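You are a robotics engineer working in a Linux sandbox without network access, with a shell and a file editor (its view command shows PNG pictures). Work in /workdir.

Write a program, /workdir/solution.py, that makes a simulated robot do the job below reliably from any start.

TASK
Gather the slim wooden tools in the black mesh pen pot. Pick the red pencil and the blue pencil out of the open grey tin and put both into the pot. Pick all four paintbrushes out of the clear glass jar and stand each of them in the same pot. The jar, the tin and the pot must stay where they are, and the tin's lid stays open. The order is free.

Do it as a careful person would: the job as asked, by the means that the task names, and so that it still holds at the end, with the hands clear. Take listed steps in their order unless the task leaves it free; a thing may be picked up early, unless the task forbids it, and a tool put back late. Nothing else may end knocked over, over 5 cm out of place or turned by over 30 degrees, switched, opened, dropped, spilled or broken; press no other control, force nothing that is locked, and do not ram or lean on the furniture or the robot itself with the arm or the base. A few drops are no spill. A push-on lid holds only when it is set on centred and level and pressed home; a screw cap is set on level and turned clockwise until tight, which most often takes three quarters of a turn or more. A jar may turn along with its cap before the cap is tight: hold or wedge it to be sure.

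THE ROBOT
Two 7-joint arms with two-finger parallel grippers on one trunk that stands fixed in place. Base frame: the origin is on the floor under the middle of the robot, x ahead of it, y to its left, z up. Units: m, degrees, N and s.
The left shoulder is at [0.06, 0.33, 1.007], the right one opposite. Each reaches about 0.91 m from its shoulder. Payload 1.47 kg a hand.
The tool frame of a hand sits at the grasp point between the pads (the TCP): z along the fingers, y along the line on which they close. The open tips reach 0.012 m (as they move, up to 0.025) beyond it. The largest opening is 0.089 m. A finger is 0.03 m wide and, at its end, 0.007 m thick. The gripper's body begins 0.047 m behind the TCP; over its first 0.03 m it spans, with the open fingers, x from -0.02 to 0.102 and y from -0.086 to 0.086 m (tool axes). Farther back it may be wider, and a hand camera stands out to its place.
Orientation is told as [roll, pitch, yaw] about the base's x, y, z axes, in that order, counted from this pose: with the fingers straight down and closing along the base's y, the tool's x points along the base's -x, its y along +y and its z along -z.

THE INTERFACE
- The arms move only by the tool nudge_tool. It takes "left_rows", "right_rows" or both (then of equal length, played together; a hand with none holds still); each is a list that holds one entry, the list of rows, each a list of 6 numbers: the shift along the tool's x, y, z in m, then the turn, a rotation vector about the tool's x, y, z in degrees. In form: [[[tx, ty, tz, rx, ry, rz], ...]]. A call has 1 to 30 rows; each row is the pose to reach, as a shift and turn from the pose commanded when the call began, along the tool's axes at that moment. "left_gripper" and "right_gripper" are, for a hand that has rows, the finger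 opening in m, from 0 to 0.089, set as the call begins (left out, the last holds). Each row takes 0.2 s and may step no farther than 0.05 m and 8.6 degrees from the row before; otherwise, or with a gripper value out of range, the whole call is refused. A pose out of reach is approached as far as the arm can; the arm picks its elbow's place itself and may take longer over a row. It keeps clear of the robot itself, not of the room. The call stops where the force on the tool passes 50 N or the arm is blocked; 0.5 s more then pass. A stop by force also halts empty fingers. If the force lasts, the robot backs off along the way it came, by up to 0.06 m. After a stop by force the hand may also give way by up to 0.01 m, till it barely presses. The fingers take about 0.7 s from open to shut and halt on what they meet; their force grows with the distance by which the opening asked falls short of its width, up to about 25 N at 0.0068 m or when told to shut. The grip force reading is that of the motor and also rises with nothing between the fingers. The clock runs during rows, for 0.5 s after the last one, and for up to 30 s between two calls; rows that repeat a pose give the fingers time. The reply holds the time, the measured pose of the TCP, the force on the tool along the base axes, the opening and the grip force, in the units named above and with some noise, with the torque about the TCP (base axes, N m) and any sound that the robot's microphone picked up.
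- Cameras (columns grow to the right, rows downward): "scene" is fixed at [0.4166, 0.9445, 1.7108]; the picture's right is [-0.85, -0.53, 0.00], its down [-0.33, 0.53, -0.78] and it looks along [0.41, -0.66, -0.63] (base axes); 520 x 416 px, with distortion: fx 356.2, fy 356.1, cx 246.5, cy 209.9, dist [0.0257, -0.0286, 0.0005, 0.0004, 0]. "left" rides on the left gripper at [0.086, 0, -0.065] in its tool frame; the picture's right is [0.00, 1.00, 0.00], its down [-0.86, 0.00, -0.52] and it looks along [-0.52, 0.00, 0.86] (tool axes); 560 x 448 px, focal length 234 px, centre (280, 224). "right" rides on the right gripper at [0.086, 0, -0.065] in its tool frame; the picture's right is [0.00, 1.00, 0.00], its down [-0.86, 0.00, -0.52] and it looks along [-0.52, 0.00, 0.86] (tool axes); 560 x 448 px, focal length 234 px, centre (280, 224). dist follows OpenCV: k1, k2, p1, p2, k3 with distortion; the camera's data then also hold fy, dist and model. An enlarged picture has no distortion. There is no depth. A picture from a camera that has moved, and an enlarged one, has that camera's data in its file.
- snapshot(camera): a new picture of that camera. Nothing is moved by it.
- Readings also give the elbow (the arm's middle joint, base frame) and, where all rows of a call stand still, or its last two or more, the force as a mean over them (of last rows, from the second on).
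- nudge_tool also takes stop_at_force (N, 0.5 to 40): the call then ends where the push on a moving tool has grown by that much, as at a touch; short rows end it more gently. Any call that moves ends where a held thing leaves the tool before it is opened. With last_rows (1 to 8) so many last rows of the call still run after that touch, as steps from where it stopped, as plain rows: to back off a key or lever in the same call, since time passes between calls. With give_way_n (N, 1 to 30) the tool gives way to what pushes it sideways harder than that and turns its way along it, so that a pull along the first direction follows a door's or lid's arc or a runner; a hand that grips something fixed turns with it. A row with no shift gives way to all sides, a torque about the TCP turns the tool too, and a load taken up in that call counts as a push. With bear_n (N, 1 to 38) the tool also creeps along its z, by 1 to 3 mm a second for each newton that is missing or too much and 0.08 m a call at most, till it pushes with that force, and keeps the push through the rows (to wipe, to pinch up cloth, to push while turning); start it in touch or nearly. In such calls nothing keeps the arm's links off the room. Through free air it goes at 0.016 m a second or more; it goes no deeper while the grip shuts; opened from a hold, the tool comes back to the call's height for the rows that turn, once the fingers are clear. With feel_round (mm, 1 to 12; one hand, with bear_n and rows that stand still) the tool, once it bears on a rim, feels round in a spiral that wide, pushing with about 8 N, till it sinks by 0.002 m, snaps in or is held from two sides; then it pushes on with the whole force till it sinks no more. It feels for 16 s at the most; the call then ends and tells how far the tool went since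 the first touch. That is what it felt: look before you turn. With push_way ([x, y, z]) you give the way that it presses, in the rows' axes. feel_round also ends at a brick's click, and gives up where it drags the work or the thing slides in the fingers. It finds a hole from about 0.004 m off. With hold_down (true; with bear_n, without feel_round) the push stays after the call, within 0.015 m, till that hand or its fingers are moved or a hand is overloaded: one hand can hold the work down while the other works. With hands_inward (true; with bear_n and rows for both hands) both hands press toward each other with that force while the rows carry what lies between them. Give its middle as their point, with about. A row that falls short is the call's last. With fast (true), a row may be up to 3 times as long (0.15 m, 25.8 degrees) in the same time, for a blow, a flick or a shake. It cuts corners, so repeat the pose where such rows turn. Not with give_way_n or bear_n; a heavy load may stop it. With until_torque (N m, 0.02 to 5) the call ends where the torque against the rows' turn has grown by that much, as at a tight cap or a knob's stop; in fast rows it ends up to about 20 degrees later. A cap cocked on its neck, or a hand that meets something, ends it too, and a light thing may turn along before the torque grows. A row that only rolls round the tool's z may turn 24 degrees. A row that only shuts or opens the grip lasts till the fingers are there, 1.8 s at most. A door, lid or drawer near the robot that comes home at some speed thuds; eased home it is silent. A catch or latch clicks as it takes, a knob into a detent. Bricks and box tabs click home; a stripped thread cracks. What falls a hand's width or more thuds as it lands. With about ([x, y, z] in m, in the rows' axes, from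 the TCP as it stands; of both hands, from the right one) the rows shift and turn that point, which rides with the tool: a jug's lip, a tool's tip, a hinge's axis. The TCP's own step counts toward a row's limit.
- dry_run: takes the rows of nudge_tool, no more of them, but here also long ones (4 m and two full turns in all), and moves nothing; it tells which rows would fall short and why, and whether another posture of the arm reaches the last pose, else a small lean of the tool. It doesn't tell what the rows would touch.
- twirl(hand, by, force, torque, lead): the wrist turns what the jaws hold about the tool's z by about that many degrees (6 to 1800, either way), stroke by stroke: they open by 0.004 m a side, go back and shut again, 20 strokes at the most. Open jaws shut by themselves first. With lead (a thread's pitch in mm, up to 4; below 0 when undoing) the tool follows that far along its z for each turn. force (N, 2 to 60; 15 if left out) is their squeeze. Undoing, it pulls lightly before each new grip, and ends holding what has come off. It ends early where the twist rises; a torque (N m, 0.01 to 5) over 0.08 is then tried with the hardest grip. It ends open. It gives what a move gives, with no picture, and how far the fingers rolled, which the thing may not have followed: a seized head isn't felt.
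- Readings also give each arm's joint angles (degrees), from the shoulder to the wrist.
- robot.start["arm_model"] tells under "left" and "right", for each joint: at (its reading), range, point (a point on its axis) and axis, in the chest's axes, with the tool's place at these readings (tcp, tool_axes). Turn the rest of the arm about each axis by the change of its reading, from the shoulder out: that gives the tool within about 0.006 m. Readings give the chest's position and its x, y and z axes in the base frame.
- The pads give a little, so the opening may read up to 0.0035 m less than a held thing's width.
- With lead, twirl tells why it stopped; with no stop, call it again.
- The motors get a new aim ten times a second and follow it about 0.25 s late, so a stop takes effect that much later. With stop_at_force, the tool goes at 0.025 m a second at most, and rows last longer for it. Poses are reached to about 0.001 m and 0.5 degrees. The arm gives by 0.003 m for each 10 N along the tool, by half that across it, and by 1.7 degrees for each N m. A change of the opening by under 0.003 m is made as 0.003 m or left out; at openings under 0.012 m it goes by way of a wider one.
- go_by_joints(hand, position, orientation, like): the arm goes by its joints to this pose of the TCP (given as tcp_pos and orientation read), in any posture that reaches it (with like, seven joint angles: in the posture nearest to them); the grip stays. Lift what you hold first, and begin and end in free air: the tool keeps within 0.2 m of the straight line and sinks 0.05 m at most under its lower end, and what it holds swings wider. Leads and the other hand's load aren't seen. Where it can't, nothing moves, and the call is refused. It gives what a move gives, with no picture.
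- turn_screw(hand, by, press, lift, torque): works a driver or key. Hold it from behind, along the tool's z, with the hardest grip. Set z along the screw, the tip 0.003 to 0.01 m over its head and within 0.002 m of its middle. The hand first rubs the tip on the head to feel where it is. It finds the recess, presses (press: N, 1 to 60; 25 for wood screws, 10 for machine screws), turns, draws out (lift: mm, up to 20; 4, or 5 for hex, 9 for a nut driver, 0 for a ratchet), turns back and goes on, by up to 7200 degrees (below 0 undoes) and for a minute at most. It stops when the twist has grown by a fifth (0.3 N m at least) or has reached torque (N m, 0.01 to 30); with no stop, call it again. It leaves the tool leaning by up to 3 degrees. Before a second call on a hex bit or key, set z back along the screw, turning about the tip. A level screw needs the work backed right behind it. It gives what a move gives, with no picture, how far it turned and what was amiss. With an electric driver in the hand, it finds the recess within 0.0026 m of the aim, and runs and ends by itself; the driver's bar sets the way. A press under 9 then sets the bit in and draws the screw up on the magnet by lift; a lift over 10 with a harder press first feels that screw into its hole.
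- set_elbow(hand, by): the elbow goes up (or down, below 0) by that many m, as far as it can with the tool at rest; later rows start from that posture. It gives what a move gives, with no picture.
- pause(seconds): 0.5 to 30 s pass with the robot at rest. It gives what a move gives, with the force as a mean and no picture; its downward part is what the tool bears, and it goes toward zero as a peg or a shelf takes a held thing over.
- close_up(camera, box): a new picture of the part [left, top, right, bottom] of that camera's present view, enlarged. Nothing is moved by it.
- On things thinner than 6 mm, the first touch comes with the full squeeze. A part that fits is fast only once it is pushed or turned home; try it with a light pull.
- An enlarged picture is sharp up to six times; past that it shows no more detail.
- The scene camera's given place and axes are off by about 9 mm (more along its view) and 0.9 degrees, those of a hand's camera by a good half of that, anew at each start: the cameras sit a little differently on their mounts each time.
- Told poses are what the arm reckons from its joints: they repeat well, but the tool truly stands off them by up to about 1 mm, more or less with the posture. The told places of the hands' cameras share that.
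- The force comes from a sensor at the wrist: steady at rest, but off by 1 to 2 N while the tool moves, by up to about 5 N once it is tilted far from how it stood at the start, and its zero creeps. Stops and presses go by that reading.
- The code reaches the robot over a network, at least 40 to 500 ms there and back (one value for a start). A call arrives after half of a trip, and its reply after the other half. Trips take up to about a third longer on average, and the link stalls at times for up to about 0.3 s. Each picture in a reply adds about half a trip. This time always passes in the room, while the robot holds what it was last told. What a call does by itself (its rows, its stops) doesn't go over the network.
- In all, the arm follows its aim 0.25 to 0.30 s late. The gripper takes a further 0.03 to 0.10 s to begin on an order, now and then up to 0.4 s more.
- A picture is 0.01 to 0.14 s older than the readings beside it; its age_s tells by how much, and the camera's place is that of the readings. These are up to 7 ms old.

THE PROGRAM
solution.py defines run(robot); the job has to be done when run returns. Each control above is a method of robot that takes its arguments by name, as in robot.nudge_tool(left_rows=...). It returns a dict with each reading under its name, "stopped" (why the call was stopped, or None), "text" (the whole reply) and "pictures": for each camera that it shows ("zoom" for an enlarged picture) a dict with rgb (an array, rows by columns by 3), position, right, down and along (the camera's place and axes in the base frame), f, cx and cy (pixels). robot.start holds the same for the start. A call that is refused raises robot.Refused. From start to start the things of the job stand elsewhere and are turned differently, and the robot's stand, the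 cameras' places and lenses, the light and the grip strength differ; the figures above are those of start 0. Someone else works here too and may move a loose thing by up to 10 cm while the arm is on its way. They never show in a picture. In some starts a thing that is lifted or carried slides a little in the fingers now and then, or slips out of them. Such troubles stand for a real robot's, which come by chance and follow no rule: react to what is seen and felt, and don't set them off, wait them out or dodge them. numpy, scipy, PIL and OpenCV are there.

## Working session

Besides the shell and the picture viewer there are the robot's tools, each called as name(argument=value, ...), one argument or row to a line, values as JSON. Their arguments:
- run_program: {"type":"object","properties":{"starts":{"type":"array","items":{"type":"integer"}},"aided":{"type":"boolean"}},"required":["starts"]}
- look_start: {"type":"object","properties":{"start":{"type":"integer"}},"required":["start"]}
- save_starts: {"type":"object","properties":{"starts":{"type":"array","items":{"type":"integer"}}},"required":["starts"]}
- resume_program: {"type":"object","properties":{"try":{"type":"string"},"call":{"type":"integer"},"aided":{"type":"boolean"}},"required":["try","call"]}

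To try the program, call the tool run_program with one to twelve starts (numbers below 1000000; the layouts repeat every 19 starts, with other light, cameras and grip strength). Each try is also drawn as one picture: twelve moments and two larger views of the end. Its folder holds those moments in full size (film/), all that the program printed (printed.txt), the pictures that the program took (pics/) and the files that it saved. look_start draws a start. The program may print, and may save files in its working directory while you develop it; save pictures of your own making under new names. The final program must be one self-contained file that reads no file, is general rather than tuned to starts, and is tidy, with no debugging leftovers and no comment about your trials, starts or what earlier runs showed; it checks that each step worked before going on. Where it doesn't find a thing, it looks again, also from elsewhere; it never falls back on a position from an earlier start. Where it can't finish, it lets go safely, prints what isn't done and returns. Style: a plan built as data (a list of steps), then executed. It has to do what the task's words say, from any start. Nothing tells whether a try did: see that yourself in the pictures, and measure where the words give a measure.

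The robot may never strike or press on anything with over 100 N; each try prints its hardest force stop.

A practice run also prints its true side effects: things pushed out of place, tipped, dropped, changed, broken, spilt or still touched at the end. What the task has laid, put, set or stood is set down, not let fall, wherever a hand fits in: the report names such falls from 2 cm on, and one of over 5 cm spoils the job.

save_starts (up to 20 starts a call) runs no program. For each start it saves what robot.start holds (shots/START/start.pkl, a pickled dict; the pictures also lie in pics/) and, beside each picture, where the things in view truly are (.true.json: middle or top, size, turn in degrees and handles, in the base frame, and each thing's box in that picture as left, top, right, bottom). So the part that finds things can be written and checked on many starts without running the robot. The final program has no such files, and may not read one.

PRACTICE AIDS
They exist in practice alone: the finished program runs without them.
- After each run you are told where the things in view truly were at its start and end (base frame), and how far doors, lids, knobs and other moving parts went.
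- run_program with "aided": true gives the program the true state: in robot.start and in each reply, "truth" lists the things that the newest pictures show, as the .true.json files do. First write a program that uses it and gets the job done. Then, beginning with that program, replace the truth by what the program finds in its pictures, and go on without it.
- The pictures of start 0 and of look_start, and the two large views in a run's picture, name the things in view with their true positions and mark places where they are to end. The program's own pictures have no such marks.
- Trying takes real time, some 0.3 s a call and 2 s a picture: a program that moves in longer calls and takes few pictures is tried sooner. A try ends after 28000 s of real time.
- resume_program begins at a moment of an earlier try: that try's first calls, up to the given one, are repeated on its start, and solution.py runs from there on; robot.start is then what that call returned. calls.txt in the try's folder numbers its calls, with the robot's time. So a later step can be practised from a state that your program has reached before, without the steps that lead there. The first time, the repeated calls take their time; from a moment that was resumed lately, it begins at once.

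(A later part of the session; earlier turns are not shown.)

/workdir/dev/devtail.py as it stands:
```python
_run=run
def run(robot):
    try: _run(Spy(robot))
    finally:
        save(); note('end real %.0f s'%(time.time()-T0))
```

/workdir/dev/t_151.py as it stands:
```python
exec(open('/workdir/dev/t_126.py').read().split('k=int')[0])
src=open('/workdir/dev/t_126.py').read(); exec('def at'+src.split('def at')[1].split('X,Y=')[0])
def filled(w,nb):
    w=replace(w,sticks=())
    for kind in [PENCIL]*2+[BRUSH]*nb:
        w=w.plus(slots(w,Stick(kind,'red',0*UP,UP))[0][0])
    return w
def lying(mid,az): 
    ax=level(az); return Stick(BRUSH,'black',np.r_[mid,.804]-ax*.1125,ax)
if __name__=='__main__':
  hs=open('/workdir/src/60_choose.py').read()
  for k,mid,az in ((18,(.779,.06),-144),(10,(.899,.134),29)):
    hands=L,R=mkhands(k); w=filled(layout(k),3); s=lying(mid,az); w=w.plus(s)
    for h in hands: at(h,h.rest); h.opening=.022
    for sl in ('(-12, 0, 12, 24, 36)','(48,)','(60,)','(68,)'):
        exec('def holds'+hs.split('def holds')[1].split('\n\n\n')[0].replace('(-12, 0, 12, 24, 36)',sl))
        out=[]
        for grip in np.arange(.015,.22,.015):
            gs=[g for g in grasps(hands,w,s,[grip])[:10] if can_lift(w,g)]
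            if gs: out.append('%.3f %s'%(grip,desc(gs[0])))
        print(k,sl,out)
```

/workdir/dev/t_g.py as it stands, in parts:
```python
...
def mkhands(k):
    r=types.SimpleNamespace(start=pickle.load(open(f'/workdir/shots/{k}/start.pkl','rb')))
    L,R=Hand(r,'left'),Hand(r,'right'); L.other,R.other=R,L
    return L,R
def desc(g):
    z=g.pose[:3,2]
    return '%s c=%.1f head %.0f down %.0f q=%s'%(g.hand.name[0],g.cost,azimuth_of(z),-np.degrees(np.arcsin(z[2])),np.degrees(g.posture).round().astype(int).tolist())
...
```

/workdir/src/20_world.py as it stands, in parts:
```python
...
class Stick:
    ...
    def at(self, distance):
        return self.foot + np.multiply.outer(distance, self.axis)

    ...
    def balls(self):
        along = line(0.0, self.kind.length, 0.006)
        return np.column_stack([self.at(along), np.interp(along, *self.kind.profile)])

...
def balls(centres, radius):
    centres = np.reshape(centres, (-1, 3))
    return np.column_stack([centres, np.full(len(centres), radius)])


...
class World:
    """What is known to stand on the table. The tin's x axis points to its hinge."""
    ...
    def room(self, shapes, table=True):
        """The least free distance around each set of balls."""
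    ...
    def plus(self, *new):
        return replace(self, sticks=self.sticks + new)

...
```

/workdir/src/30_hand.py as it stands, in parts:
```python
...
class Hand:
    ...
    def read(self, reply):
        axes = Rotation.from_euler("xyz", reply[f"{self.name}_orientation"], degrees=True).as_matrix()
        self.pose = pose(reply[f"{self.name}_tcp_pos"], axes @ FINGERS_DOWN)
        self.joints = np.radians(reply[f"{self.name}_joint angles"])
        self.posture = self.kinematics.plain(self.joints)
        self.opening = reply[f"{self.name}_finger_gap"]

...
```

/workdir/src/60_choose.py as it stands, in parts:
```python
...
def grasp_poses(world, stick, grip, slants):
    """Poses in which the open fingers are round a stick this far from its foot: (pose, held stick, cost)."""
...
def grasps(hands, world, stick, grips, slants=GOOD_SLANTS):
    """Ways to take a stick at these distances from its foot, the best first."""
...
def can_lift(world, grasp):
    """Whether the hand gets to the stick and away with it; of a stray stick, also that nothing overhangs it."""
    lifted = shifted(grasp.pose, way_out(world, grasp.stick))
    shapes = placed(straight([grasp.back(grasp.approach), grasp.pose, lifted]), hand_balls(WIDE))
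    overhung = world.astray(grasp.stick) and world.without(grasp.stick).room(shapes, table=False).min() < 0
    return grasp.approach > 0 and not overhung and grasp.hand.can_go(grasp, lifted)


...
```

resume_program(
  try="runs/038_start151",
  call=211,
  aided=true,
)

```text
start 151: the program ran to its end; ended at 814 s after 141 calls; force stops 0; side effects: none; picture: runs/040_start151/film.png
truly, at the start (base frame, m): art brush middle [0.631, -0.23, 0.926], turned -72.0 degrees; display stand middle [1.22, 0.599, 0.935], turned 87.0 degrees; art brush middle [0.642, -0.224, 0.926], turned -40.0 degrees; art brush middle [0.647, -0.207, 0.926], turned 7.0 degrees; art brush middle [0.64, -0.197, 0.924], turned 4.0 degrees; pencil middle [0.622, 0.27, 0.806], turned -90.0 degrees; pencil middle [0.588, 0.27, 0.806], turned -90.0 degrees; pen pot middle [0.671, 0.062, 0.849], turned 151.0 degrees; cash tin lid middle [0.706, 0.27, 0.924], turned to 105.0 degrees (shut 0.0, open 105.0); cash tin middle [0.622, 0.27, 0.829], turned -90.0 degrees
truly, at the end (base frame, m): art brush middle [0.699, 0.079, 0.898], turned 10.0 degrees; display stand middle [1.22, 0.599, 0.935], turned 87.0 degrees; art brush middle [0.779, 0.06, 0.804], turned -144.0 degrees; art brush middle [0.693, 0.085, 0.901], turned 15.0 degrees; art brush middle [0.64, -0.198, 0.924], turned 0.0 degrees; pencil middle [0.69, 0.056, 0.877], turned 18.0 degrees; pencil middle [0.686, 0.068, 0.876], turned 10.0 degrees; cash tin lid middle [0.706, 0.27, 0.924], turned to 105.0 degrees (shut 0.0, open 105.0); brush jar middle [0.625, -0.21, 0.875], turned -90.0 degrees; cash tin middle [0.622, 0.27, 0.829], turned -90.0 degrees
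truly, parts that move: cash tin lid turns from 0 (shut) to 105 (open) degrees: 105 at the start, 105 to 105 on the way, 105 at the end; tag topper punch lever turns from 0 (shut) to 11 (open) degrees: -0 at the start, -0 to -0 on the way, -0 at the end
Setback in trying to stand the second paintbrush in the pot: there was no room to take the black brush
```

```bash
cd /workdir; grep -vE '^\s+(play|ELBOW|truth|TEXT)' runs/040_start151/log.txt | cut -c1-230
```

```text
== find the pot, the jar and the tin (real 2 s, pic 0)
  survey table 0.8012 pot [670, 61, 801] 0.31 bunch [630, -210, 801] 1.000 tin [621, 267, 801] 0.48
  vessel jar_score [625, -210, 801] 0.65 pic 14
  seen in jar red brush 1.14 foot[617, -201, 815] mid[640, -199, 925] lean 12 to 6
  seen in jar blue brush 0.97 foot[637, -206, 816] mid[646, -208, 928] lean 5 to -12
  vessel pot_score [670, 61, 801] 0.39 pic 18
  seen in pot red brush 0.88 foot[635, 65, 804] mid[698, 78, 897] lean 34 to 12
  seen in pot blue pencil 0.92 foot[644, 39, 804] mid[689, 55, 876] lean 34 to 19
  seen in pot red pencil 0.88 foot[633, 58, 809] mid[683, 67, 879] lean 36 to 10
== stand the second paintbrush in the pot (real 111 s, pic 18)
  vessel jar_score [625, -210, 801] 0.66 pic 22
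  seen in jar red brush 1.15 foot[617, -202, 815] mid[640, -199, 925] lean 12 to 6
  seen in jar blue brush 0.98 foot[637, -205, 815] mid[646, -207, 927] lean 5 to -13
  seen in around black pencil 0.52 foot[871, 123, 801] mid[799, 74, 804] lean 88 to -146
  seen in around black brush 1.02 foot[870, 123, 800] mid[778, 59, 803] lean 89 to -145
  TROUBLE there was no room to take the black brush
  vessel pot_score [670, 61, 801] 0.37 pic 34
  seen in pot red brush 0.91 foot[636, 65, 805] mid[698, 78, 898] lean 34 to 12
  seen in pot blue pencil 0.91 foot[644, 39, 804] mid[690, 55, 876] lean 34 to 19
  seen in pot red pencil 0.79 foot[632, 59, 814] mid[679, 68, 886] lean 34 to 12
  vessel jar_score [625, -210, 801] 0.62 pic 38
  seen in jar red brush 1.11 foot[618, -202, 814] mid[640, -199, 925] lean 12 to 7
  seen in jar blue brush 0.93 foot[637, -205, 815] mid[647, -208, 927] lean 5 to -14
  grasp right c=5.1 at [652, -232, 987] head 91 down 11 q=[-24, 39, 13, 85, 66, 91, -119] | grip 168.0 slant 12.0 way 1 depth 1.7 | blue brush 0.93 foot[637, -205, 815] mid[647, -208, 927] lean 5 to -14 (real 275)
  aim 1.02 side -1.1 along 0.0 pic 43
  aim 0.69 side -1.1 along 0.0 pic 44
  placing right c=3.8 at [688, 89, 978] head -17 down 31 q=[56, 43, -18, 73, -55, 48, 90] | grip 168.0 slant 12.0 way 1 depth 1.7 | blue brush 0.93 foot[649, 82, 808] mid[688, 83, 914] lean 20 to 1 (real 306)
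  load grip 169.8 slant 16.8 way 1 depth 1.1 | blue brush 0.99 foot[683, 78, 946] mid[714, 81, 1054] lean 16 to 6 | pot [669, 62, 801] 0.52 pic 46
  load grip 169.9 slant 16.8 way 1 depth 1.3 | blue brush 1.00 foot[664, 84, 913] mid[702, 84, 1019] lean 20 to 1 | pot [671, 62, 801] 0.53 pic 48
  load grip 169.8 slant 16.8 way 1 depth 3.1 | blue brush 1.14 foot[647, 83, 810] mid[687, 84, 915] lean 20 to 1 | pot [670, 62, 801] 0.55 pic 50
  vessel pot_score [672, 61, 801] 0.42 pic 54
  seen in pot blue brush 1.14 foot[636, 68, 806] mid[694, 84, 902] lean 32 to 16
  seen in pot red brush 0.95 foot[635, 64, 807] mid[698, 77, 900] lean 34 to 12
  seen in pot blue pencil 0.91 foot[644, 41, 806] mid[690, 55, 878] lean 33 to 18
  seen in pot red pencil 0.83 foot[642, 65, 797] mid[689, 73, 869] lean 34 to 10
== take the hands away (real 382 s, pic 54)
end real 391 s
```

```bash
cd /workdir && cat > dev/t_151b.py <<'E'
exec(open('/workdir/dev/t_151.py').read().split("if __name__")[0])
r=Run('/workdir/runs/040_start151'); e=[e for e in r.events if e['what']=='around'][-1]
s=st(e['found'][0]); w=World(r.table,e['pot'],e['jar'],e['tin'],tuple(st(t) for t in e['known'])).plus(s)
hands=L,R=mkhands(18)
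for h in hands: at(h,h.rest); h.opening=.022
print('gap to pot',World(pot=w.pot).room(s.balls(),False))
for sl in (36,48,54,60,66,72):
    out=[]
    for grip in np.arange(.12,.22,.008):
        ps=list(grasp_poses(w,s,grip,[sl])); gs=grasps(hands,w,s,[grip],[sl]); ok=[g for g in gs[:10] if can_lift(w,g)]
        if ps: out.append('%.3f poses %d reach %d lift %d %s'%(grip,len(ps),len(gs),len(ok),desc(gs[0]) if gs else ''))
    print(sl,*out,sep='\n   ')
E
python3 dev/t_151b.py
```

```text
Traceback (most recent call last):
  File "/workdir/dev/t_151b.py", line 3, in <module>
    s=st(e['found'][0]); w=World(r.table,e['pot'],e['jar'],e['tin'],tuple(st(t) for t in e['known'])).plus(s)
         ~~~~~~~~~~^^^
IndexError: list index out of range
```

```bash
cd /workdir && cat dev/build.sh && dev/build.sh final && python3 dev/unused.py; wc -l solution.py; diff solution.py dev/sol_037_final.py | head -400
```

```text
#!/bin/bash
# dev build (with logging) or "final" build
cd /workdir
join(){ for f in "$@"; do cat $f; printf '\n\n'; done; }
if [ "$1" = final ]; then
  join src/*.py | grep -vE '^\s*log\(' | python3 -c "
import sys,re
s=sys.stdin.read(); s=re.sub(r'\n{4,}','\n\n\n',s); print(s.rstrip())" > solution.py
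else
  join src/00_head.py dev/devlog.py $(ls src/*.py | tail -n +2) dev/devtail.py > solution.py
fi
python3 -m py_compile solution.py && wc -l solution.py
1992 solution.py
undefined []
long lines []
1992 solution.py
204d203
<     firm: tuple      # between where it can be held at all
209,210c208
<               paint=(0.023, 0.159), mark=("red", 0.0, 0.009), grips=(0.128, 0.116, 0.140), firm=(0.015, 0.159),
<               colours=("red", "blue"))
---
>               paint=(0.023, 0.159), mark=("red", 0.0, 0.009), grips=(0.128, 0.116, 0.140), colours=("red", "blue"))
213c211
<              paint=(0.0, 0.165), mark=("bristle", 0.197, 0.221), grips=(0.168, 0.155, 0.180), firm=(0.030, 0.212),
---
>              paint=(0.0, 0.165), mark=("bristle", 0.197, 0.221), grips=(0.168, 0.155, 0.180),
526,537d523
<     def bent_leads(self, world, open_air, start, posture):
<         """The leads, and after them those that begin with a step aside, out from under what overhangs the pose."""
<         yield from self.leads(world, open_air, start, posture)
<         needed = min(self.room(world, [start], posture[None])[0] - 0.003, MARGIN)
<         asides = np.array([shifted(start, step) for step in np.vstack([ring(0 * UP, r, 12) for r in (0.04, 0.08)])])
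<         for end in asides[np.argsort(-world.room(placed(asides, self.shape()), table=False))[:8]]:
<             path = straight([start, end])
<             postures = self.kinematics.follow(posture, path)
<             if postures is not None and self.room(world, path, postures).min() >= needed:
<                 for rest, later in list(self.leads(world, open_air, end, postures[-1]))[::2]:
<                     yield path + rest, np.vstack([postures, later])
< 
541,542c527
<         high = POT_HEIGHT + 0.005 if self.held else TALLEST - MARGIN
<         for above, leads in ((high, self.leads), (0.0, self.leads), (0.0, self.bent_leads)):
---
>         for above in (POT_HEIGHT + 0.005 if self.held else TALLEST - MARGIN, 0.0):
544c529
<             outs, ins = (list(leads(world, open_air, *end)) for end in ((self.aim, self.posture), (goal, posture)))
---
>             outs, ins = (list(self.leads(world, open_air, *end)) for end in ((self.aim, self.posture), (goal, posture)))
1264d1248
< GOOD_SLANTS, ALL_SLANTS = range(-12, 37, 12), range(-60, 61, 12)   # of the fingers toward a stick's foot
1351c1335
< def holds(stick, grip, slants, bites):
---
> def holds(stick, grip, bites):
1353c1337
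<     for slant, bite, way in itertools.product(slants, bites, (1, -1)):
---
>     for slant, bite, way in itertools.product((-12, 0, 12, 24, 36), bites, (1, -1)):
1359,1361c1343
<         pinched_at = grip + np.sign(sin) * lack(contact, PAD_WIDTH / cos) / 2
<         if stick.kind.firm[0] <= pinched_at <= stick.kind.firm[1]:
<             yield replace(stick, foot=depth * UP - grip * axis, axis=axis), cost
---
>         yield replace(stick, foot=depth * UP - grip * axis, axis=axis), cost
1377d1358
<     room = room[:max(1, np.cumprod(standing | (room > 0.002)).sum())]   # it is not lifted into what overhangs it
1382c1363
< def grasp_poses(world, stick, grip, slants):
---
> def grasp_poses(world, stick, grip):
1386c1367
<     for held, cost in holds(stick, grip, slants, [stick.kind.radius] if flat else [0.005, 0.007, 0.010, 0.014]):
---
>     for held, cost in holds(stick, grip, [stick.kind.radius] if flat else [0.005, 0.007, 0.010, 0.014]):
1390a1372
>             fits = (poses[:, 2, 2] < 0) & (np.abs(poses[:, 2, 1]) < 0.16)
1392,1393d1373
<             body_clear = World(world.floor(spot)).room(placed(poses, open_hand[open_hand[:, 3] > 0.01])) > 0.008
<             fits = (poses[:, 2, 2] < 0) & (np.abs(poses[:, 2, 1]) < 0.16) & body_clear
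1401c1381
< def grasps(hands, world, stick, grips, slants=GOOD_SLANTS):
---
> def grasps(hands, world, stick, grips):
1403c1383
<     options = [option for grip in grips for option in grasp_poses(world, stick, grip, slants)]
---
>     options = [option for grip in grips for option in grasp_poses(world, stick, grip)]
1511,1515c1491,1495
<     half, sideways = hand.held.kind.length / 2, unit(np.cross(world.tin[:3, 3] - world.jar, UP))
<     away = sideways * np.sign(sideways @ world.jar)
<     sticks = [replace(hand.held, foot=spot + (aside + half * abs(axis @ away)) * away - half * axis, axis=axis)
<               for spot in line(world.jar, world.tin[:3, 3], 0.04) + 0.006 * UP
<               for aside in (-0.05, 0, 0.05) for axis in ring(0 * UP, 1, 8)]
---
>     way = unit(world.tin[:3, 3] - world.jar)
>     spots = [spot + aside * np.cross(way, UP)
>              for spot in line(world.jar, world.tin[:3, 3], 0.04) for aside in (-0.05, 0, 0.05)]
>     sticks = [replace(hand.held, foot=spot + 0.006 * UP - axis * hand.held.kind.length / 2, axis=axis)
>               for spot in spots for axis in (way, -way)]
1517c1497
<     poses = poses[poses[:, 2, 2] < -0.45]
---
>     poses = poses[poses[:, 2, 2] < -0.5]
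1519,1522c1499,1500
<     room = world.room(placed(poses, hand.shape()), table=False)
<     beyond = ((poses @ np.r_[hand.held.middle, 1])[:, :3] - world.jar) @ away
<     costs = np.where(room > 0.002, 200 * lack(room, 0.04), np.inf) + 10 * np.abs(poses[:, 2, 1]) + 40 * np.abs(beyond)
<     return [poses[i] for _, i, _ in easiest(hand, world, poses, costs, 200)]
---
>     costs = 200 * lack(world.room(placed(poses, hand.shape()), table=False), 0.04) + 10 * np.abs(poses[:, 2, 1])
>     return [poses[i] for _, i, _ in easiest(hand, world, poses, costs, 100)]
1546,1550c1524
<     """Whether the hand gets to the stick and away with it; of a stray stick, also that nothing overhangs it."""
<     lifted = shifted(grasp.pose, way_out(world, grasp.stick))
<     shapes = placed(straight([grasp.back(grasp.approach), grasp.pose, lifted]), hand_balls(WIDE))
<     overhung = world.astray(grasp.stick) and world.without(grasp.stick).room(shapes, table=False).min() < 0
<     return grasp.approach > 0 and not overhung and grasp.hand.can_go(grasp, lifted)
---
>     return grasp.approach > 0 and grasp.hand.can_go(grasp, shifted(grasp.pose, way_out(world, grasp.stick)))
1570,1571c1544,1545
<     options = [grasp for stick in sticks for grip in line(*stick.kind.firm, 0.015)
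<                for grasp in grasps(hands, world, stick, [grip], ALL_SLANTS)]
---
>     options = [grasp for stick in sticks for grip in line(0.015, stick.kind.paint[1], 0.015)
>                for grasp in grasps(hands, world, stick, [grip])]
1723,1724c1697
<         potted = tuple(self.world.potted and self.world.with_pot_at(pot).potted)   # they would pass for the jar's bunch
<         jar, jar_clarity = (self.world.jar, 1.0) if potted else find_bunch(pictures, table)
---
>         jar, jar_clarity = find_bunch(pictures, table)
1728c1701
<         self.world, self.surveyed = World(table, pot, jar, tin, potted), True
---
>         self.world, self.surveyed = World(table, pot, jar, tin), True
```

```bash
cd /workdir && cp solution.py dev/sol_041_final.py && rm -rf dev/src_041 && cp -r src dev/src_041 && md5sum solution.py
```

```text
2d71bf041646a81b1e3c21802ba6d662  solution.py
```

run_program(
  starts=[155,156,157,158,159,160,161,162,163,164,165,166],
)

```text
start 155: the program ran to its end; ended at 691 s after 288 calls; force stops 0; side effects: none; picture: runs/041_start155/film.png
truly, at the start (base frame, m): art brush middle [0.681, -0.23, 0.926], turned -72.0 degrees; pen pot top [0.647, 0.079, 0.804], turned 141.0 degrees; display stand middle [1.303, 0.605, 0.935], turned -90.0 degrees; art brush middle [0.692, -0.224, 0.926], turned -40.0 degrees; art brush middle [0.697, -0.207, 0.926], turned 7.0 degrees; art brush middle [0.69, -0.197, 0.924], turned 4.0 degrees; pencil middle [0.672, 0.27, 0.806], turned -90.0 degrees; pencil middle [0.638, 0.27, 0.806], turned -90.0 degrees; pen pot middle [0.647, 0.079, 0.849], turned 141.0 degrees; brush jar middle [0.675, -0.21, 0.875], turned -90.0 degrees
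truly, at the end (base frame, m): art brush middle [0.676, 0.09, 0.897], turned 32.0 degrees; pen pot top [0.647, 0.079, 0.804], turned 141.0 degrees; display stand middle [1.303, 0.605, 0.935], turned -90.0 degrees; art brush middle [0.678, 0.082, 0.9], turned 28.0 degrees; art brush middle [0.661, 0.107, 0.899], turned 37.0 degrees; art brush middle [0.655, 0.112, 0.901], turned 42.0 degrees; pencil middle [0.661, 0.087, 0.876], turned 37.0 degrees; pencil middle [0.656, 0.093, 0.876], turned 36.0 degrees
truly, parts that move: cash tin lid turns from 0 (shut) to 105 (open) degrees: 105 at the start, 105 to 105 on the way, 105 at the end; tag topper punch lever turns from 0 (shut) to 11 (open) degrees: -0 at the start, -0 to -0 on the way, -0 at the end

start 156: the program ran to its end; ended at 705 s after 290 calls; force stops 0; side effects: none; picture: runs/041_start156/film.png
truly, at the start (base frame, m): art brush middle [0.581, -0.23, 0.926], turned -72.0 degrees; pen pot top [0.614, -0.044, 0.804], turned -52.0 degrees; display stand middle [1.203, 0.605, 0.935], turned -90.0 degrees; art brush middle [0.592, -0.224, 0.926], turned -40.0 degrees; art brush middle [0.597, -0.207, 0.926], turned 7.0 degrees; art brush middle [0.59, -0.197, 0.924], turned 4.0 degrees; pencil middle [0.572, 0.27, 0.806], turned -90.0 degrees; pencil middle [0.538, 0.27, 0.806], turned -90.0 degrees; cash tin lid middle [0.656, 0.27, 0.924], turned to 105.0 degrees (shut 0.0, open 105.0); pen pot middle [0.614, -0.044, 0.849], turned -52.0 degrees; cash tin middle [0.572, 0.27, 0.829], turned -90.0 degrees; brush jar middle [0.575, -0.21, 0.875], turned -90.0 degrees
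truly, at the end (base frame, m): art brush middle [0.645, -0.039, 0.897], turned 18.0 degrees; pen pot top [0.614, -0.044, 0.804], turned -52.0 degrees; display stand middle [1.203, 0.605, 0.935], turned -90.0 degrees; art brush middle [0.645, -0.047, 0.899], turned 12.0 degrees; art brush middle [0.644, -0.056, 0.9], turned 9.0 degrees; art brush middle [0.628, -0.014, 0.899], turned 34.0 degrees; pencil middle [0.629, -0.037, 0.876], turned 21.0 degrees; pencil middle [0.627, -0.025, 0.88], turned 7.0 degrees; cash tin lid middle [0.656, 0.27, 0.924], turned to 105.0 degrees (shut 0.0, open 105.0); brush jar middle [0.575, -0.21, 0.875], turned -90.0 degrees; cash tin middle [0.572, 0.27, 0.829], turned -90.0 degrees
truly, parts that move: cash tin lid turns from 0 (shut) to 105 (open) degrees: 105 at the start, 105 to 105 on the way, 105 at the end; tag topper punch lever turns from 0 (shut) to 11 (open) degrees: -0 at the start, -0 to -0 on the way, -0 at the end

start 157: the program ran to its end; ended at 763 s after 287 calls; force stops 0; side effects: none; picture: runs/041_start157/film.png
truly, at the start (base frame, m): art brush middle [0.631, -0.23, 0.926], turned -72.0 degrees; pen pot top [0.634, -0.064, 0.804], turned 83.0 degrees; display stand middle [1.235, 0.604, 0.935], turned 95.0 degrees; art brush middle [0.642, -0.224, 0.926], turned -40.0 degrees; art brush middle [0.647, -0.207, 0.926], turned 7.0 degrees; art brush middle [0.64, -0.197, 0.924], turned 4.0 degrees; pencil middle [0.622, 0.27, 0.806], turned -90.0 degrees; pencil middle [0.588, 0.27, 0.806], turned -90.0 degrees; pen pot middle [0.634, -0.064, 0.849], turned 83.0 degrees; cash tin lid middle [0.706, 0.27, 0.924], turned to 105.0 degrees (shut 0.0, open 105.0); cash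 tin middle [0.622, 0.27, 0.829], turned -90.0 degrees
truly, at the end (base frame, m): art brush middle [0.664, -0.059, 0.897], turned 18.0 degrees; pen pot top [0.634, -0.064, 0.804], turned 83.0 degrees; display stand middle [1.235, 0.604, 0.935], turned 95.0 degrees; art brush middle [0.666, -0.067, 0.899], turned 13.0 degrees; art brush middle [0.658, -0.043, 0.901], turned 12.0 degrees; art brush middle [0.664, -0.075, 0.901], turned 9.0 degrees; pencil middle [0.649, -0.057, 0.876], turned 22.0 degrees; pencil middle [0.643, -0.055, 0.88], turned 8.0 degrees; cash tin lid middle [0.707, 0.27, 0.924], turned to 105.0 degrees (shut 0.0, open 105.0); brush jar middle [0.625, -0.21, 0.875], turned -90.0 degrees; cash tin middle [0.623, 0.27, 0.829], turned -90.0 degrees
truly, parts that move: cash tin lid turns from 0 (shut) to 105 (open) degrees: 105 at the start, 105 to 105 on the way, 105 at the end; tag topper punch lever turns from 0 (shut) to 11 (open) degrees: -0 at the start, -0 to -0 on the way, -0 at the end

start 158: the program ran to its end; ended at 746 s after 305 calls; force stops 0; side effects: none; picture: runs/041_start158/film.png
truly, at the start (base frame, m): art brush middle [0.581, -0.28, 0.926], turned -72.0 degrees; pen pot top [0.546, -0.049, 0.804], turned -58.0 degrees; display stand middle [1.203, 0.555, 0.935], turned -90.0 degrees; art brush middle [0.592, -0.274, 0.926], turned -40.0 degrees; art brush middle [0.597, -0.257, 0.926], turned 7.0 degrees; art brush middle [0.59, -0.246, 0.924], turned 4.0 degrees; pencil middle [0.572, 0.22, 0.806], turned -90.0 degrees; pencil middle [0.538, 0.22, 0.806], turned -90.0 degrees; cash tin lid middle [0.656, 0.22, 0.924], turned to 105.0 degrees (shut 0.0, open 105.0); pen pot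 middle [0.546, -0.049, 0.849], turned -58.0 degrees; cash tin middle [0.572, 0.22, 0.829], turned -90.0 degrees; brush jar middle [0.575, -0.26, 0.875], turned -90.0 degrees
truly, at the end (base frame, m): art brush middle [0.575, -0.031, 0.9], turned 1.0 degrees; display stand middle [1.203, 0.555, 0.935], turned -90.0 degrees; art brush middle [0.576, -0.054, 0.898], turned 7.0 degrees; art brush middle [0.575, -0.064, 0.9], turned 5.0 degrees; art brush middle [0.565, -0.021, 0.9], turned 22.0 degrees; pencil middle [0.563, -0.05, 0.876], turned 10.0 degrees; pencil middle [0.561, -0.043, 0.876], turned 10.0 degrees; brush jar middle [0.575, -0.26, 0.875], turned -90.0 degrees; cash tin lid middle [0.656, 0.22, 0.924], turned to 105.0 degrees (shut 0.0, open 105.0); cash tin middle [0.572, 0.22, 0.829], turned -90.0 degrees
truly, parts that move: cash tin lid turns from 0 (shut) to 105 (open) degrees: 105 at the start, 105 to 105 on the way, 105 at the end; tag topper punch lever turns from 0 (shut) to 11 (open) degrees: -0 at the start, -0 to -0 on the way, -0 at the end
Setback in trying to put the second pencil into the pot: the red pencil has been moved

start 159: the program ran to its end; ended at 735 s after 313 calls; force stops 0; side effects: none; picture: runs/041_start159/film.png
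truly, at the start (base frame, m): art brush middle [0.581, -0.23, 0.926], turned -72.0 degrees; pen pot top [0.631, -0.065, 0.804], turned -50.0 degrees; display stand middle [1.236, 0.654, 0.935], turned 91.0 degrees; art brush middle [0.592, -0.224, 0.926], turned -40.0 degrees; art brush middle [0.597, -0.207, 0.926], turned 7.0 degrees; art brush middle [0.59, -0.197, 0.924], turned 4.0 degrees; pencil middle [0.572, 0.27, 0.806], turned -90.0 degrees; pencil middle [0.538, 0.27, 0.806], turned -90.0 degrees; cash tin lid middle [0.656, 0.27, 0.924], turned to 105.0 degrees (shut 0.0, open 105.0); cash tin middle [0.572, 0.27, 0.829], turned -90.0 degrees
truly, at the end (base frame, m): art brush middle [0.662, -0.065, 0.898], turned 15.0 degrees; pen pot top [0.631, -0.065, 0.804], turned -50.0 degrees; display stand middle [1.236, 0.654, 0.935], turned 91.0 degrees; art brush middle [0.655, -0.042, 0.899], turned 14.0 degrees; art brush middle [0.662, -0.074, 0.9], turned 12.0 degrees; art brush middle [0.641, -0.034, 0.899], turned 46.0 degrees; pencil middle [0.65, -0.063, 0.878], turned 19.0 degrees; pencil middle [0.645, -0.053, 0.877], turned 14.0 degrees; cash tin lid middle [0.656, 0.27, 0.924], turned to 105.0 degrees (shut 0.0, open 105.0); brush jar middle [0.575, -0.21, 0.875], turned -90.0 degrees; cash tin middle [0.572, 0.27, 0.829], turned -90.0 degrees
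truly, parts that move: cash tin lid turns from 0 (shut) to 105 (open) degrees: 105 at the start, 105 to 105 on the way, 105 at the end; tag topper punch lever turns from 0 (shut) to 11 (open) degrees: -0 at the start, -0 to -0 on the way, -0 at the end
Setback in trying to put the second pencil into the pot: the red pencil has been moved

start 160: the program ran to its end; ended at 745 s after 309 calls; force stops 0; side effects: none; picture: runs/041_start160/film.png
truly, at the start (base frame, m): art brush middle [0.581, -0.23, 0.926], turned -72.0 degrees; pen pot top [0.699, 0.101, 0.804], turned -95.0 degrees; display stand middle [1.203, 0.605, 0.935], turned -90.0 degrees; art brush middle [0.592, -0.224, 0.926], turned -40.0 degrees; art brush middle [0.597, -0.207, 0.926], turned 7.0 degrees; art brush middle [0.59, -0.197, 0.924], turned 4.0 degrees; pencil middle [0.572, 0.27, 0.806], turned -90.0 degrees; pencil middle [0.538, 0.27, 0.806], turned -90.0 degrees; cash tin lid middle [0.656, 0.27, 0.924], turned to 105.0 degrees (shut 0.0, open 105.0); cash tin middle [0.572, 0.27, 0.829], turned -90.0 degrees
truly, at the end (base frame, m): art brush middle [0.723, 0.118, 0.897], turned 25.0 degrees; pen pot top [0.699, 0.101, 0.804], turned -95.0 degrees; display stand middle [1.203, 0.605, 0.935], turned -90.0 degrees; art brush middle [0.714, 0.129, 0.9], turned 38.0 degrees; art brush middle [0.732, 0.098, 0.9], turned 24.0 degrees; art brush middle [0.719, 0.125, 0.898], turned 29.0 degrees; pencil middle [0.715, 0.105, 0.876], turned 26.0 degrees; pencil middle [0.718, 0.098, 0.877], turned 26.0 degrees; cash tin lid middle [0.656, 0.27, 0.924], turned to 105.0 degrees (shut 0.0, open 105.0); brush jar middle [0.575, -0.21, 0.875], turned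 -90.0 degrees; cash tin middle [0.572, 0.27, 0.829], turned -90.0 degrees
truly, parts that move: cash tin lid turns from 0 (shut) to 105 (open) degrees: 105 at the start, 105 to 105 on the way, 105 at the end; tag topper punch lever turns from 0 (shut) to 11 (open) degrees: -0 at the start, -0 to -0 on the way, -0 at the end

start 161: the program ran to its end; ended at 1204 s after 427 calls; force stops 0; side effects: none; picture: runs/041_start161/film.png
truly, at the start (base frame, m): art brush middle [0.681, -0.23, 0.926], turned -72.0 degrees; pen pot top [0.575, -0.178, 0.804], turned -170.0 degrees; display stand middle [1.334, 0.611, 0.935], turned -94.0 degrees; art brush middle [0.692, -0.224, 0.926], turned -40.0 degrees; art brush middle [0.697, -0.207, 0.926], turned 7.0 degrees; art brush middle [0.69, -0.197, 0.924], turned 4.0 degrees; pencil middle [0.672, 0.27, 0.806], turned -90.0 degrees; pencil middle [0.638, 0.27, 0.806], turned -90.0 degrees; pen pot middle [0.575, -0.178, 0.849], turned -170.0 degrees
truly, at the end (base frame, m): art brush middle [0.603, -0.197, 0.897], turned -18.0 degrees; pen pot top [0.575, -0.186, 0.804], turned -158.0 degrees; display stand middle [1.334, 0.611, 0.935], turned -94.0 degrees; art brush middle [0.599, -0.204, 0.898], turned -22.0 degrees; art brush middle [0.605, -0.175, 0.901], turned -13.0 degrees; art brush middle [0.595, -0.211, 0.9], turned -27.0 degrees; pencil middle [0.591, -0.187, 0.876], turned -14.0 degrees; pencil middle [0.592, -0.18, 0.877], turned -15.0 degrees
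truly, parts that move: cash tin lid turns from 0 (shut) to 105 (open) degrees: 105 at the start, 105 to 105 on the way, 105 at the end; tag topper punch lever turns from 0 (shut) to 11 (open) degrees: -0 at the start, -0 to -0 on the way, -0 at the end
Setback in trying to put the first pencil into the pot: the left hand did not get there (stopped in row 20 (left hand): the held thing left the tool; the commanded pose is now the measured one)
Setback in trying to stand the fourth paintbrush in the pot: the red brush did not go down into the pot
Setback in trying to stand the fourth paintbrush in the pot: the pot or the held tool has moved
Setback in trying to stand the fourth paintbrush in the pot: the red brush did not go down into the pot

start 162: the program ran to its end; ended at 841 s after 339 calls; force stops 0; side effects: none; picture: runs/041_start162/film.png
truly, at the start (base frame, m): art brush middle [0.631, -0.23, 0.926], turned -72.0 degrees; pen pot top [0.747, 0.133, 0.804], turned 175.0 degrees; display stand middle [1.251, 0.586, 0.935], turned -109.0 degrees; art brush middle [0.642, -0.224, 0.926], turned -40.0 degrees; art brush middle [0.647, -0.207, 0.926], turned 7.0 degrees; art brush middle [0.64, -0.197, 0.924], turned 4.0 degrees; pencil middle [0.622, 0.27, 0.806], turned -90.0 degrees; pencil middle [0.588, 0.27, 0.806], turned -90.0 degrees; brush jar middle [0.625, -0.21, 0.875], turned -90.0 degrees
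truly, at the end (base frame, m): art brush middle [0.777, 0.138, 0.899], turned -9.0 degrees; pen pot top [0.747, 0.133, 0.804], turned 175.0 degrees; display stand middle [1.251, 0.586, 0.935], turned -109.0 degrees; art brush middle [0.777, 0.146, 0.9], turned -4.0 degrees; art brush middle [0.77, 0.109, 0.9], turned -21.0 degrees; art brush middle [0.777, 0.131, 0.897], turned -15.0 degrees; pencil middle [0.762, 0.127, 0.876], turned -17.0 degrees; pencil middle [0.76, 0.12, 0.876], turned -17.0 degrees; cash tin lid middle [0.706, 0.27, 0.924], turned to 105.0 degrees (shut 0.0, open 105.0); brush jar middle [0.625, -0.21, 0.875], turned -90.0 degrees; cash tin middle [0.622, 0.27, 0.829], turned -90.0 degrees
truly, parts that move: cash tin lid turns from 0 (shut) to 105 (open) degrees: 105 at the start, 105 to 105 on the way, 105 at the end; tag topper punch lever turns from 0 (shut) to 11 (open) degrees: -0 at the start, -0 to -0 on the way, -0 at the end
Setback in trying to put the first pencil into the pot: the left hand did not get there (stopped in row 7 (left hand): the held thing left the tool; the commanded pose is now the measured one)

start 163: the program ran to its end; ended at 957 s after 414 calls; force stops 0; side effects: none; picture: runs/041_start163/film.png
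truly, at the start (base frame, m): art brush middle [0.581, -0.23, 0.926], turned -72.0 degrees; pen pot top [0.547, 0.039, 0.804], turned -68.0 degrees; display stand middle [1.169, 0.624, 0.935], turned 92.0 degrees; art brush middle [0.592, -0.224, 0.926], turned -40.0 degrees; art brush middle [0.597, -0.207, 0.926], turned 7.0 degrees; art brush middle [0.59, -0.197, 0.924], turned 4.0 degrees; pencil middle [0.572, 0.27, 0.806], turned -90.0 degrees; pencil middle [0.538, 0.27, 0.806], turned -90.0 degrees; pen pot middle [0.547, 0.039, 0.849], turned -68.0 degrees; cash tin lid middle [0.656, 0.27, 0.924], turned to 105.0 degrees (shut 0.0, open 105.0)
truly, at the end (base frame, m): art brush middle [0.579, 0.038, 0.897], turned 14.0 degrees; pen pot top [0.547, 0.039, 0.804], turned -68.0 degrees; display stand middle [1.169, 0.624, 0.935], turned 92.0 degrees; art brush middle [0.571, 0.059, 0.899], turned 16.0 degrees; art brush middle [0.577, 0.029, 0.9], turned 11.0 degrees; art brush middle [0.567, 0.066, 0.9], turned 21.0 degrees; pencil middle [0.562, 0.048, 0.876], turned 16.0 degrees; pencil middle [0.563, 0.041, 0.876], turned 17.0 degrees; cash tin lid middle [0.656, 0.27, 0.924], turned to 105.0 degrees (shut 0.0, open 105.0); brush jar middle [0.575, -0.21, 0.875], turned -90.0 degrees; cash tin middle [0.572, 0.27, 0.829], turned -90.0 degrees
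truly, parts that move: cash tin lid turns from 0 (shut) to 105 (open) degrees: 105 at the start, 105 to 105 on the way, 105 at the end; tag topper punch lever turns from 0 (shut) to 11 (open) degrees: -0 at the start, -0 to -0 on the way, -0 at the end
Setback in trying to put the second pencil into the pot: the left hand did not get there (stopped in row 16 (left hand): the held thing left the tool; the commanded pose is now the measured one)
Setback in trying to put the second pencil into the pot: there was no room to take the red pencil
Setback in trying to put the second pencil into the pot: there was no room to take the red pencil

start 164: the program ran to its end; ended at 698 s after 284 calls; force stops 0; side effects: none; picture: runs/041_start164/film.png
truly, at the start (base frame, m): art brush middle [0.631, -0.23, 0.926], turned -72.0 degrees; display stand middle [1.253, 0.605, 0.935], turned -90.0 degrees; art brush middle [0.642, -0.224, 0.926], turned -40.0 degrees; art brush middle [0.647, -0.207, 0.926], turned 7.0 degrees; art brush middle [0.64, -0.197, 0.924], turned 4.0 degrees; pencil middle [0.622, 0.27, 0.806], turned -90.0 degrees; pencil middle [0.588, 0.27, 0.806], turned -90.0 degrees
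truly, at the end (base frame, m): art brush middle [0.709, -0.114, 0.897], turned -61.0 degrees; pen pot top [0.696, -0.087, 0.804], turned 100.0 degrees; display stand middle [1.253, 0.605, 0.935], turned -90.0 degrees; art brush middle [0.705, -0.056, 0.898], turned 49.0 degrees; art brush middle [0.698, -0.055, 0.901], turned 53.0 degrees; art brush middle [0.684, -0.058, 0.898], turned 88.0 degrees; pencil middle [0.707, -0.099, 0.876], turned -57.0 degrees; pencil middle [0.717, -0.095, 0.879], turned -66.0 degrees; cash tin lid middle [0.706, 0.27, 0.924], turned to 105.0 degrees (shut 0.0, open 105.0); brush jar middle [0.625, -0.21, 0.875], turned -90.0 degrees; cash tin middle [0.622, 0.27, 0.829], turned -90.0 degrees
truly, parts that move: cash tin lid turns from 0 (shut) to 105 (open) degrees: 105 at the start, 105 to 105 on the way, 105 at the end; tag topper punch lever turns from 0 (shut) to 11 (open) degrees: -0 at the start, -0 to -0 on the way, -0 at the end

start 165: the program ran to its end; ended at 632 s after 280 calls; force stops 0; side effects: none; picture: runs/041_start165/film.png
truly, at the start (base frame, m): art brush middle [0.631, -0.28, 0.926], turned -72.0 degrees; pen pot top [0.547, -0.095, 0.804], turned -77.0 degrees; display stand middle [1.253, 0.555, 0.935], turned -90.0 degrees; art brush middle [0.642, -0.274, 0.926], turned -40.0 degrees; art brush middle [0.647, -0.257, 0.926], turned 7.0 degrees; art brush middle [0.64, -0.247, 0.924], turned 4.0 degrees; pencil middle [0.622, 0.22, 0.806], turned -90.0 degrees; pencil middle [0.588, 0.22, 0.806], turned -90.0 degrees; cash tin lid middle [0.706, 0.22, 0.924], turned to 105.0 degrees (shut 0.0, open 105.0); pen pot middle [0.547, -0.095, 0.849], turned -77.0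 degrees; cash tin middle [0.622, 0.22, 0.829], turned -90.0 degrees
truly, at the end (base frame, m): art brush middle [0.577, -0.093, 0.898], turned 14.0 degrees; pen pot top [0.547, -0.095, 0.804], turned -77.0 degrees; display stand middle [1.253, 0.555, 0.935], turned -90.0 degrees; art brush middle [0.578, -0.1, 0.899], turned 8.0 degrees; art brush middle [0.57, -0.084, 0.901], turned 13.0 degrees; art brush middle [0.578, -0.108, 0.901], turned 6.0 degrees; pencil middle [0.563, -0.09, 0.876], turned 16.0 degrees; pencil middle [0.56, -0.078, 0.878], turned 9.0 degrees; brush jar middle [0.625, -0.26, 0.875], turned -90.0 degrees; cash tin lid middle [0.706, 0.22, 0.924], turned to 105.0 degrees (shut 0.0, open 105.0)
truly, parts that move: cash tin lid turns from 0 (shut) to 105 (open) degrees: 105 at the start, 105 to 105 on the way, 105 at the end; tag topper punch lever turns from 0 (shut) to 11 (open) degrees: -0 at the start, -0 to -0 on the way, -0 at the end

start 166: the program ran to its end; ended at 787 s after 313 calls; force stops 0; side effects: none; picture: runs/041_start166/film.png
truly, at the start (base frame, m): art brush middle [0.681, -0.18, 0.926], turned -72.0 degrees; pen pot top [0.741, 0.126, 0.804], turned 138.0 degrees; display stand middle [1.309, 0.63, 0.935], turned -86.0 degrees; art brush middle [0.692, -0.174, 0.926], turned -40.0 degrees; art brush middle [0.697, -0.157, 0.926], turned 7.0 degrees; art brush middle [0.69, -0.147, 0.924], turned 4.0 degrees; pencil middle [0.672, 0.32, 0.806], turned -90.0 degrees; pencil middle [0.638, 0.32, 0.806], turned -90.0 degrees; brush jar middle [0.675, -0.16, 0.875], turned -90.0 degrees
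truly, at the end (base frame, m): art brush middle [0.723, 0.152, 0.898], turned 106.0 degrees; pen pot top [0.741, 0.126, 0.804], turned 138.0 degrees; display stand middle [1.309, 0.63, 0.935], turned -86.0 degrees; art brush middle [0.72, 0.102, 0.897], turned -143.0 degrees; art brush middle [0.774, 0.139, 0.903], turned 56.0 degrees; art brush middle [0.724, 0.106, 0.906], turned -87.0 degrees; pencil middle [0.753, 0.137, 0.876], turned 35.0 degrees; pencil middle [0.749, 0.143, 0.876], turned 35.0 degrees; cash tin lid middle [0.756, 0.319, 0.924], turned to 105.0 degrees (shut 0.0, open 105.0)
truly, parts that move: cash tin lid turns from 0 (shut) to 105 (open) degrees: 105 at the start, 105 to 105 on the way, 105 at the end; tag topper punch lever turns from 0 (shut) to 11 (open) degrees: -0 at the start, -0 to -0 on the way, -0 at the end
Setback in trying to put the second pencil into the pot: the fingers did not close on the red pencil alone
```

View /workdir/runs/041_start161/film.png

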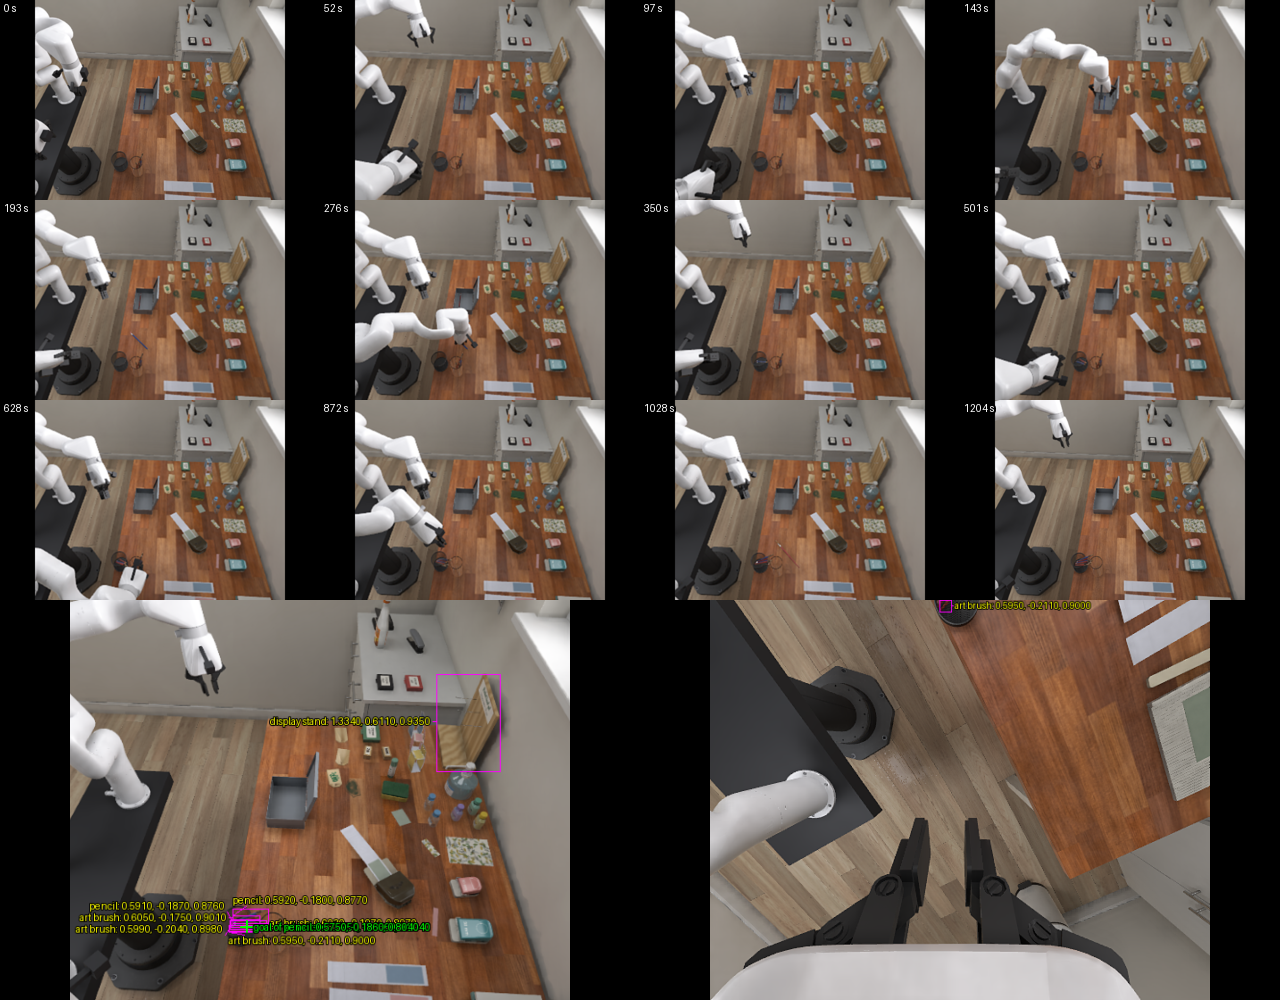

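```bash
cd /workdir && for s in 155 156 157 158 159 160 161 162 163 164 165 166; do echo "== $s"; cat runs/041_start$s/printed.txt; done; ls runs/041_start161 runs/041_start161/film; sed -n 1,10p runs/041_start161/calls.txt
```

```text
== 155
== 156
== 157
== 158
Setback in trying to put the second pencil into the pot: the red pencil has been moved
== 159
Setback in trying to put the second pencil into the pot: the red pencil has been moved
== 160
== 161
Setback in trying to put the first pencil into the pot: the left hand did not get there (stopped in row 20 (left hand): the held thing left the tool; the commanded pose is now the measured one)
Setback in trying to stand the fourth paintbrush in the pot: the red brush did not go down into the pot
Setback in trying to stand the fourth paintbrush in the pot: the pot or the held tool has moved
Setback in trying to stand the fourth paintbrush in the pot: the red brush did not go down into the pot
== 162
Setback in trying to put the first pencil into the pot: the left hand did not get there (stopped in row 7 (left hand): the held thing left the tool; the commanded pose is now the measured one)
== 163
Setback in trying to put the second pencil into the pot: the left hand did not get there (stopped in row 16 (left hand): the held thing left the tool; the commanded pose is now the measured one)
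Setback in trying to put the second pencil into the pot: there was no room to take the red pencil
Setback in trying to put the second pencil into the pot: there was no room to take the red pencil
== 164
== 165
== 166
Setback in trying to put the second pencil into the pot: the fingers did not close on the red pencil alone
runs/041_start161:
calls.txt
film
film.png
pics
printed.txt
solution.py

runs/041_start161/film:
00_0s.png
01_52s.png
02_97s.png
03_143s.png
04_193s.png
05_276s.png
06_350s.png
07_501s.png
08_628s.png
09_872s.png
10_1028s.png
11_1204s.png
1 4.3 s nudge_tool
2 6.7 s nudge_tool
3 7.1 s snapshot
4 10.3 s nudge_tool
5 10.8 s snapshot
6 14.7 s nudge_tool
7 15.2 s snapshot
8 19.1 s nudge_tool
9 19.6 s snapshot
10 25.0 s nudge_tool
```

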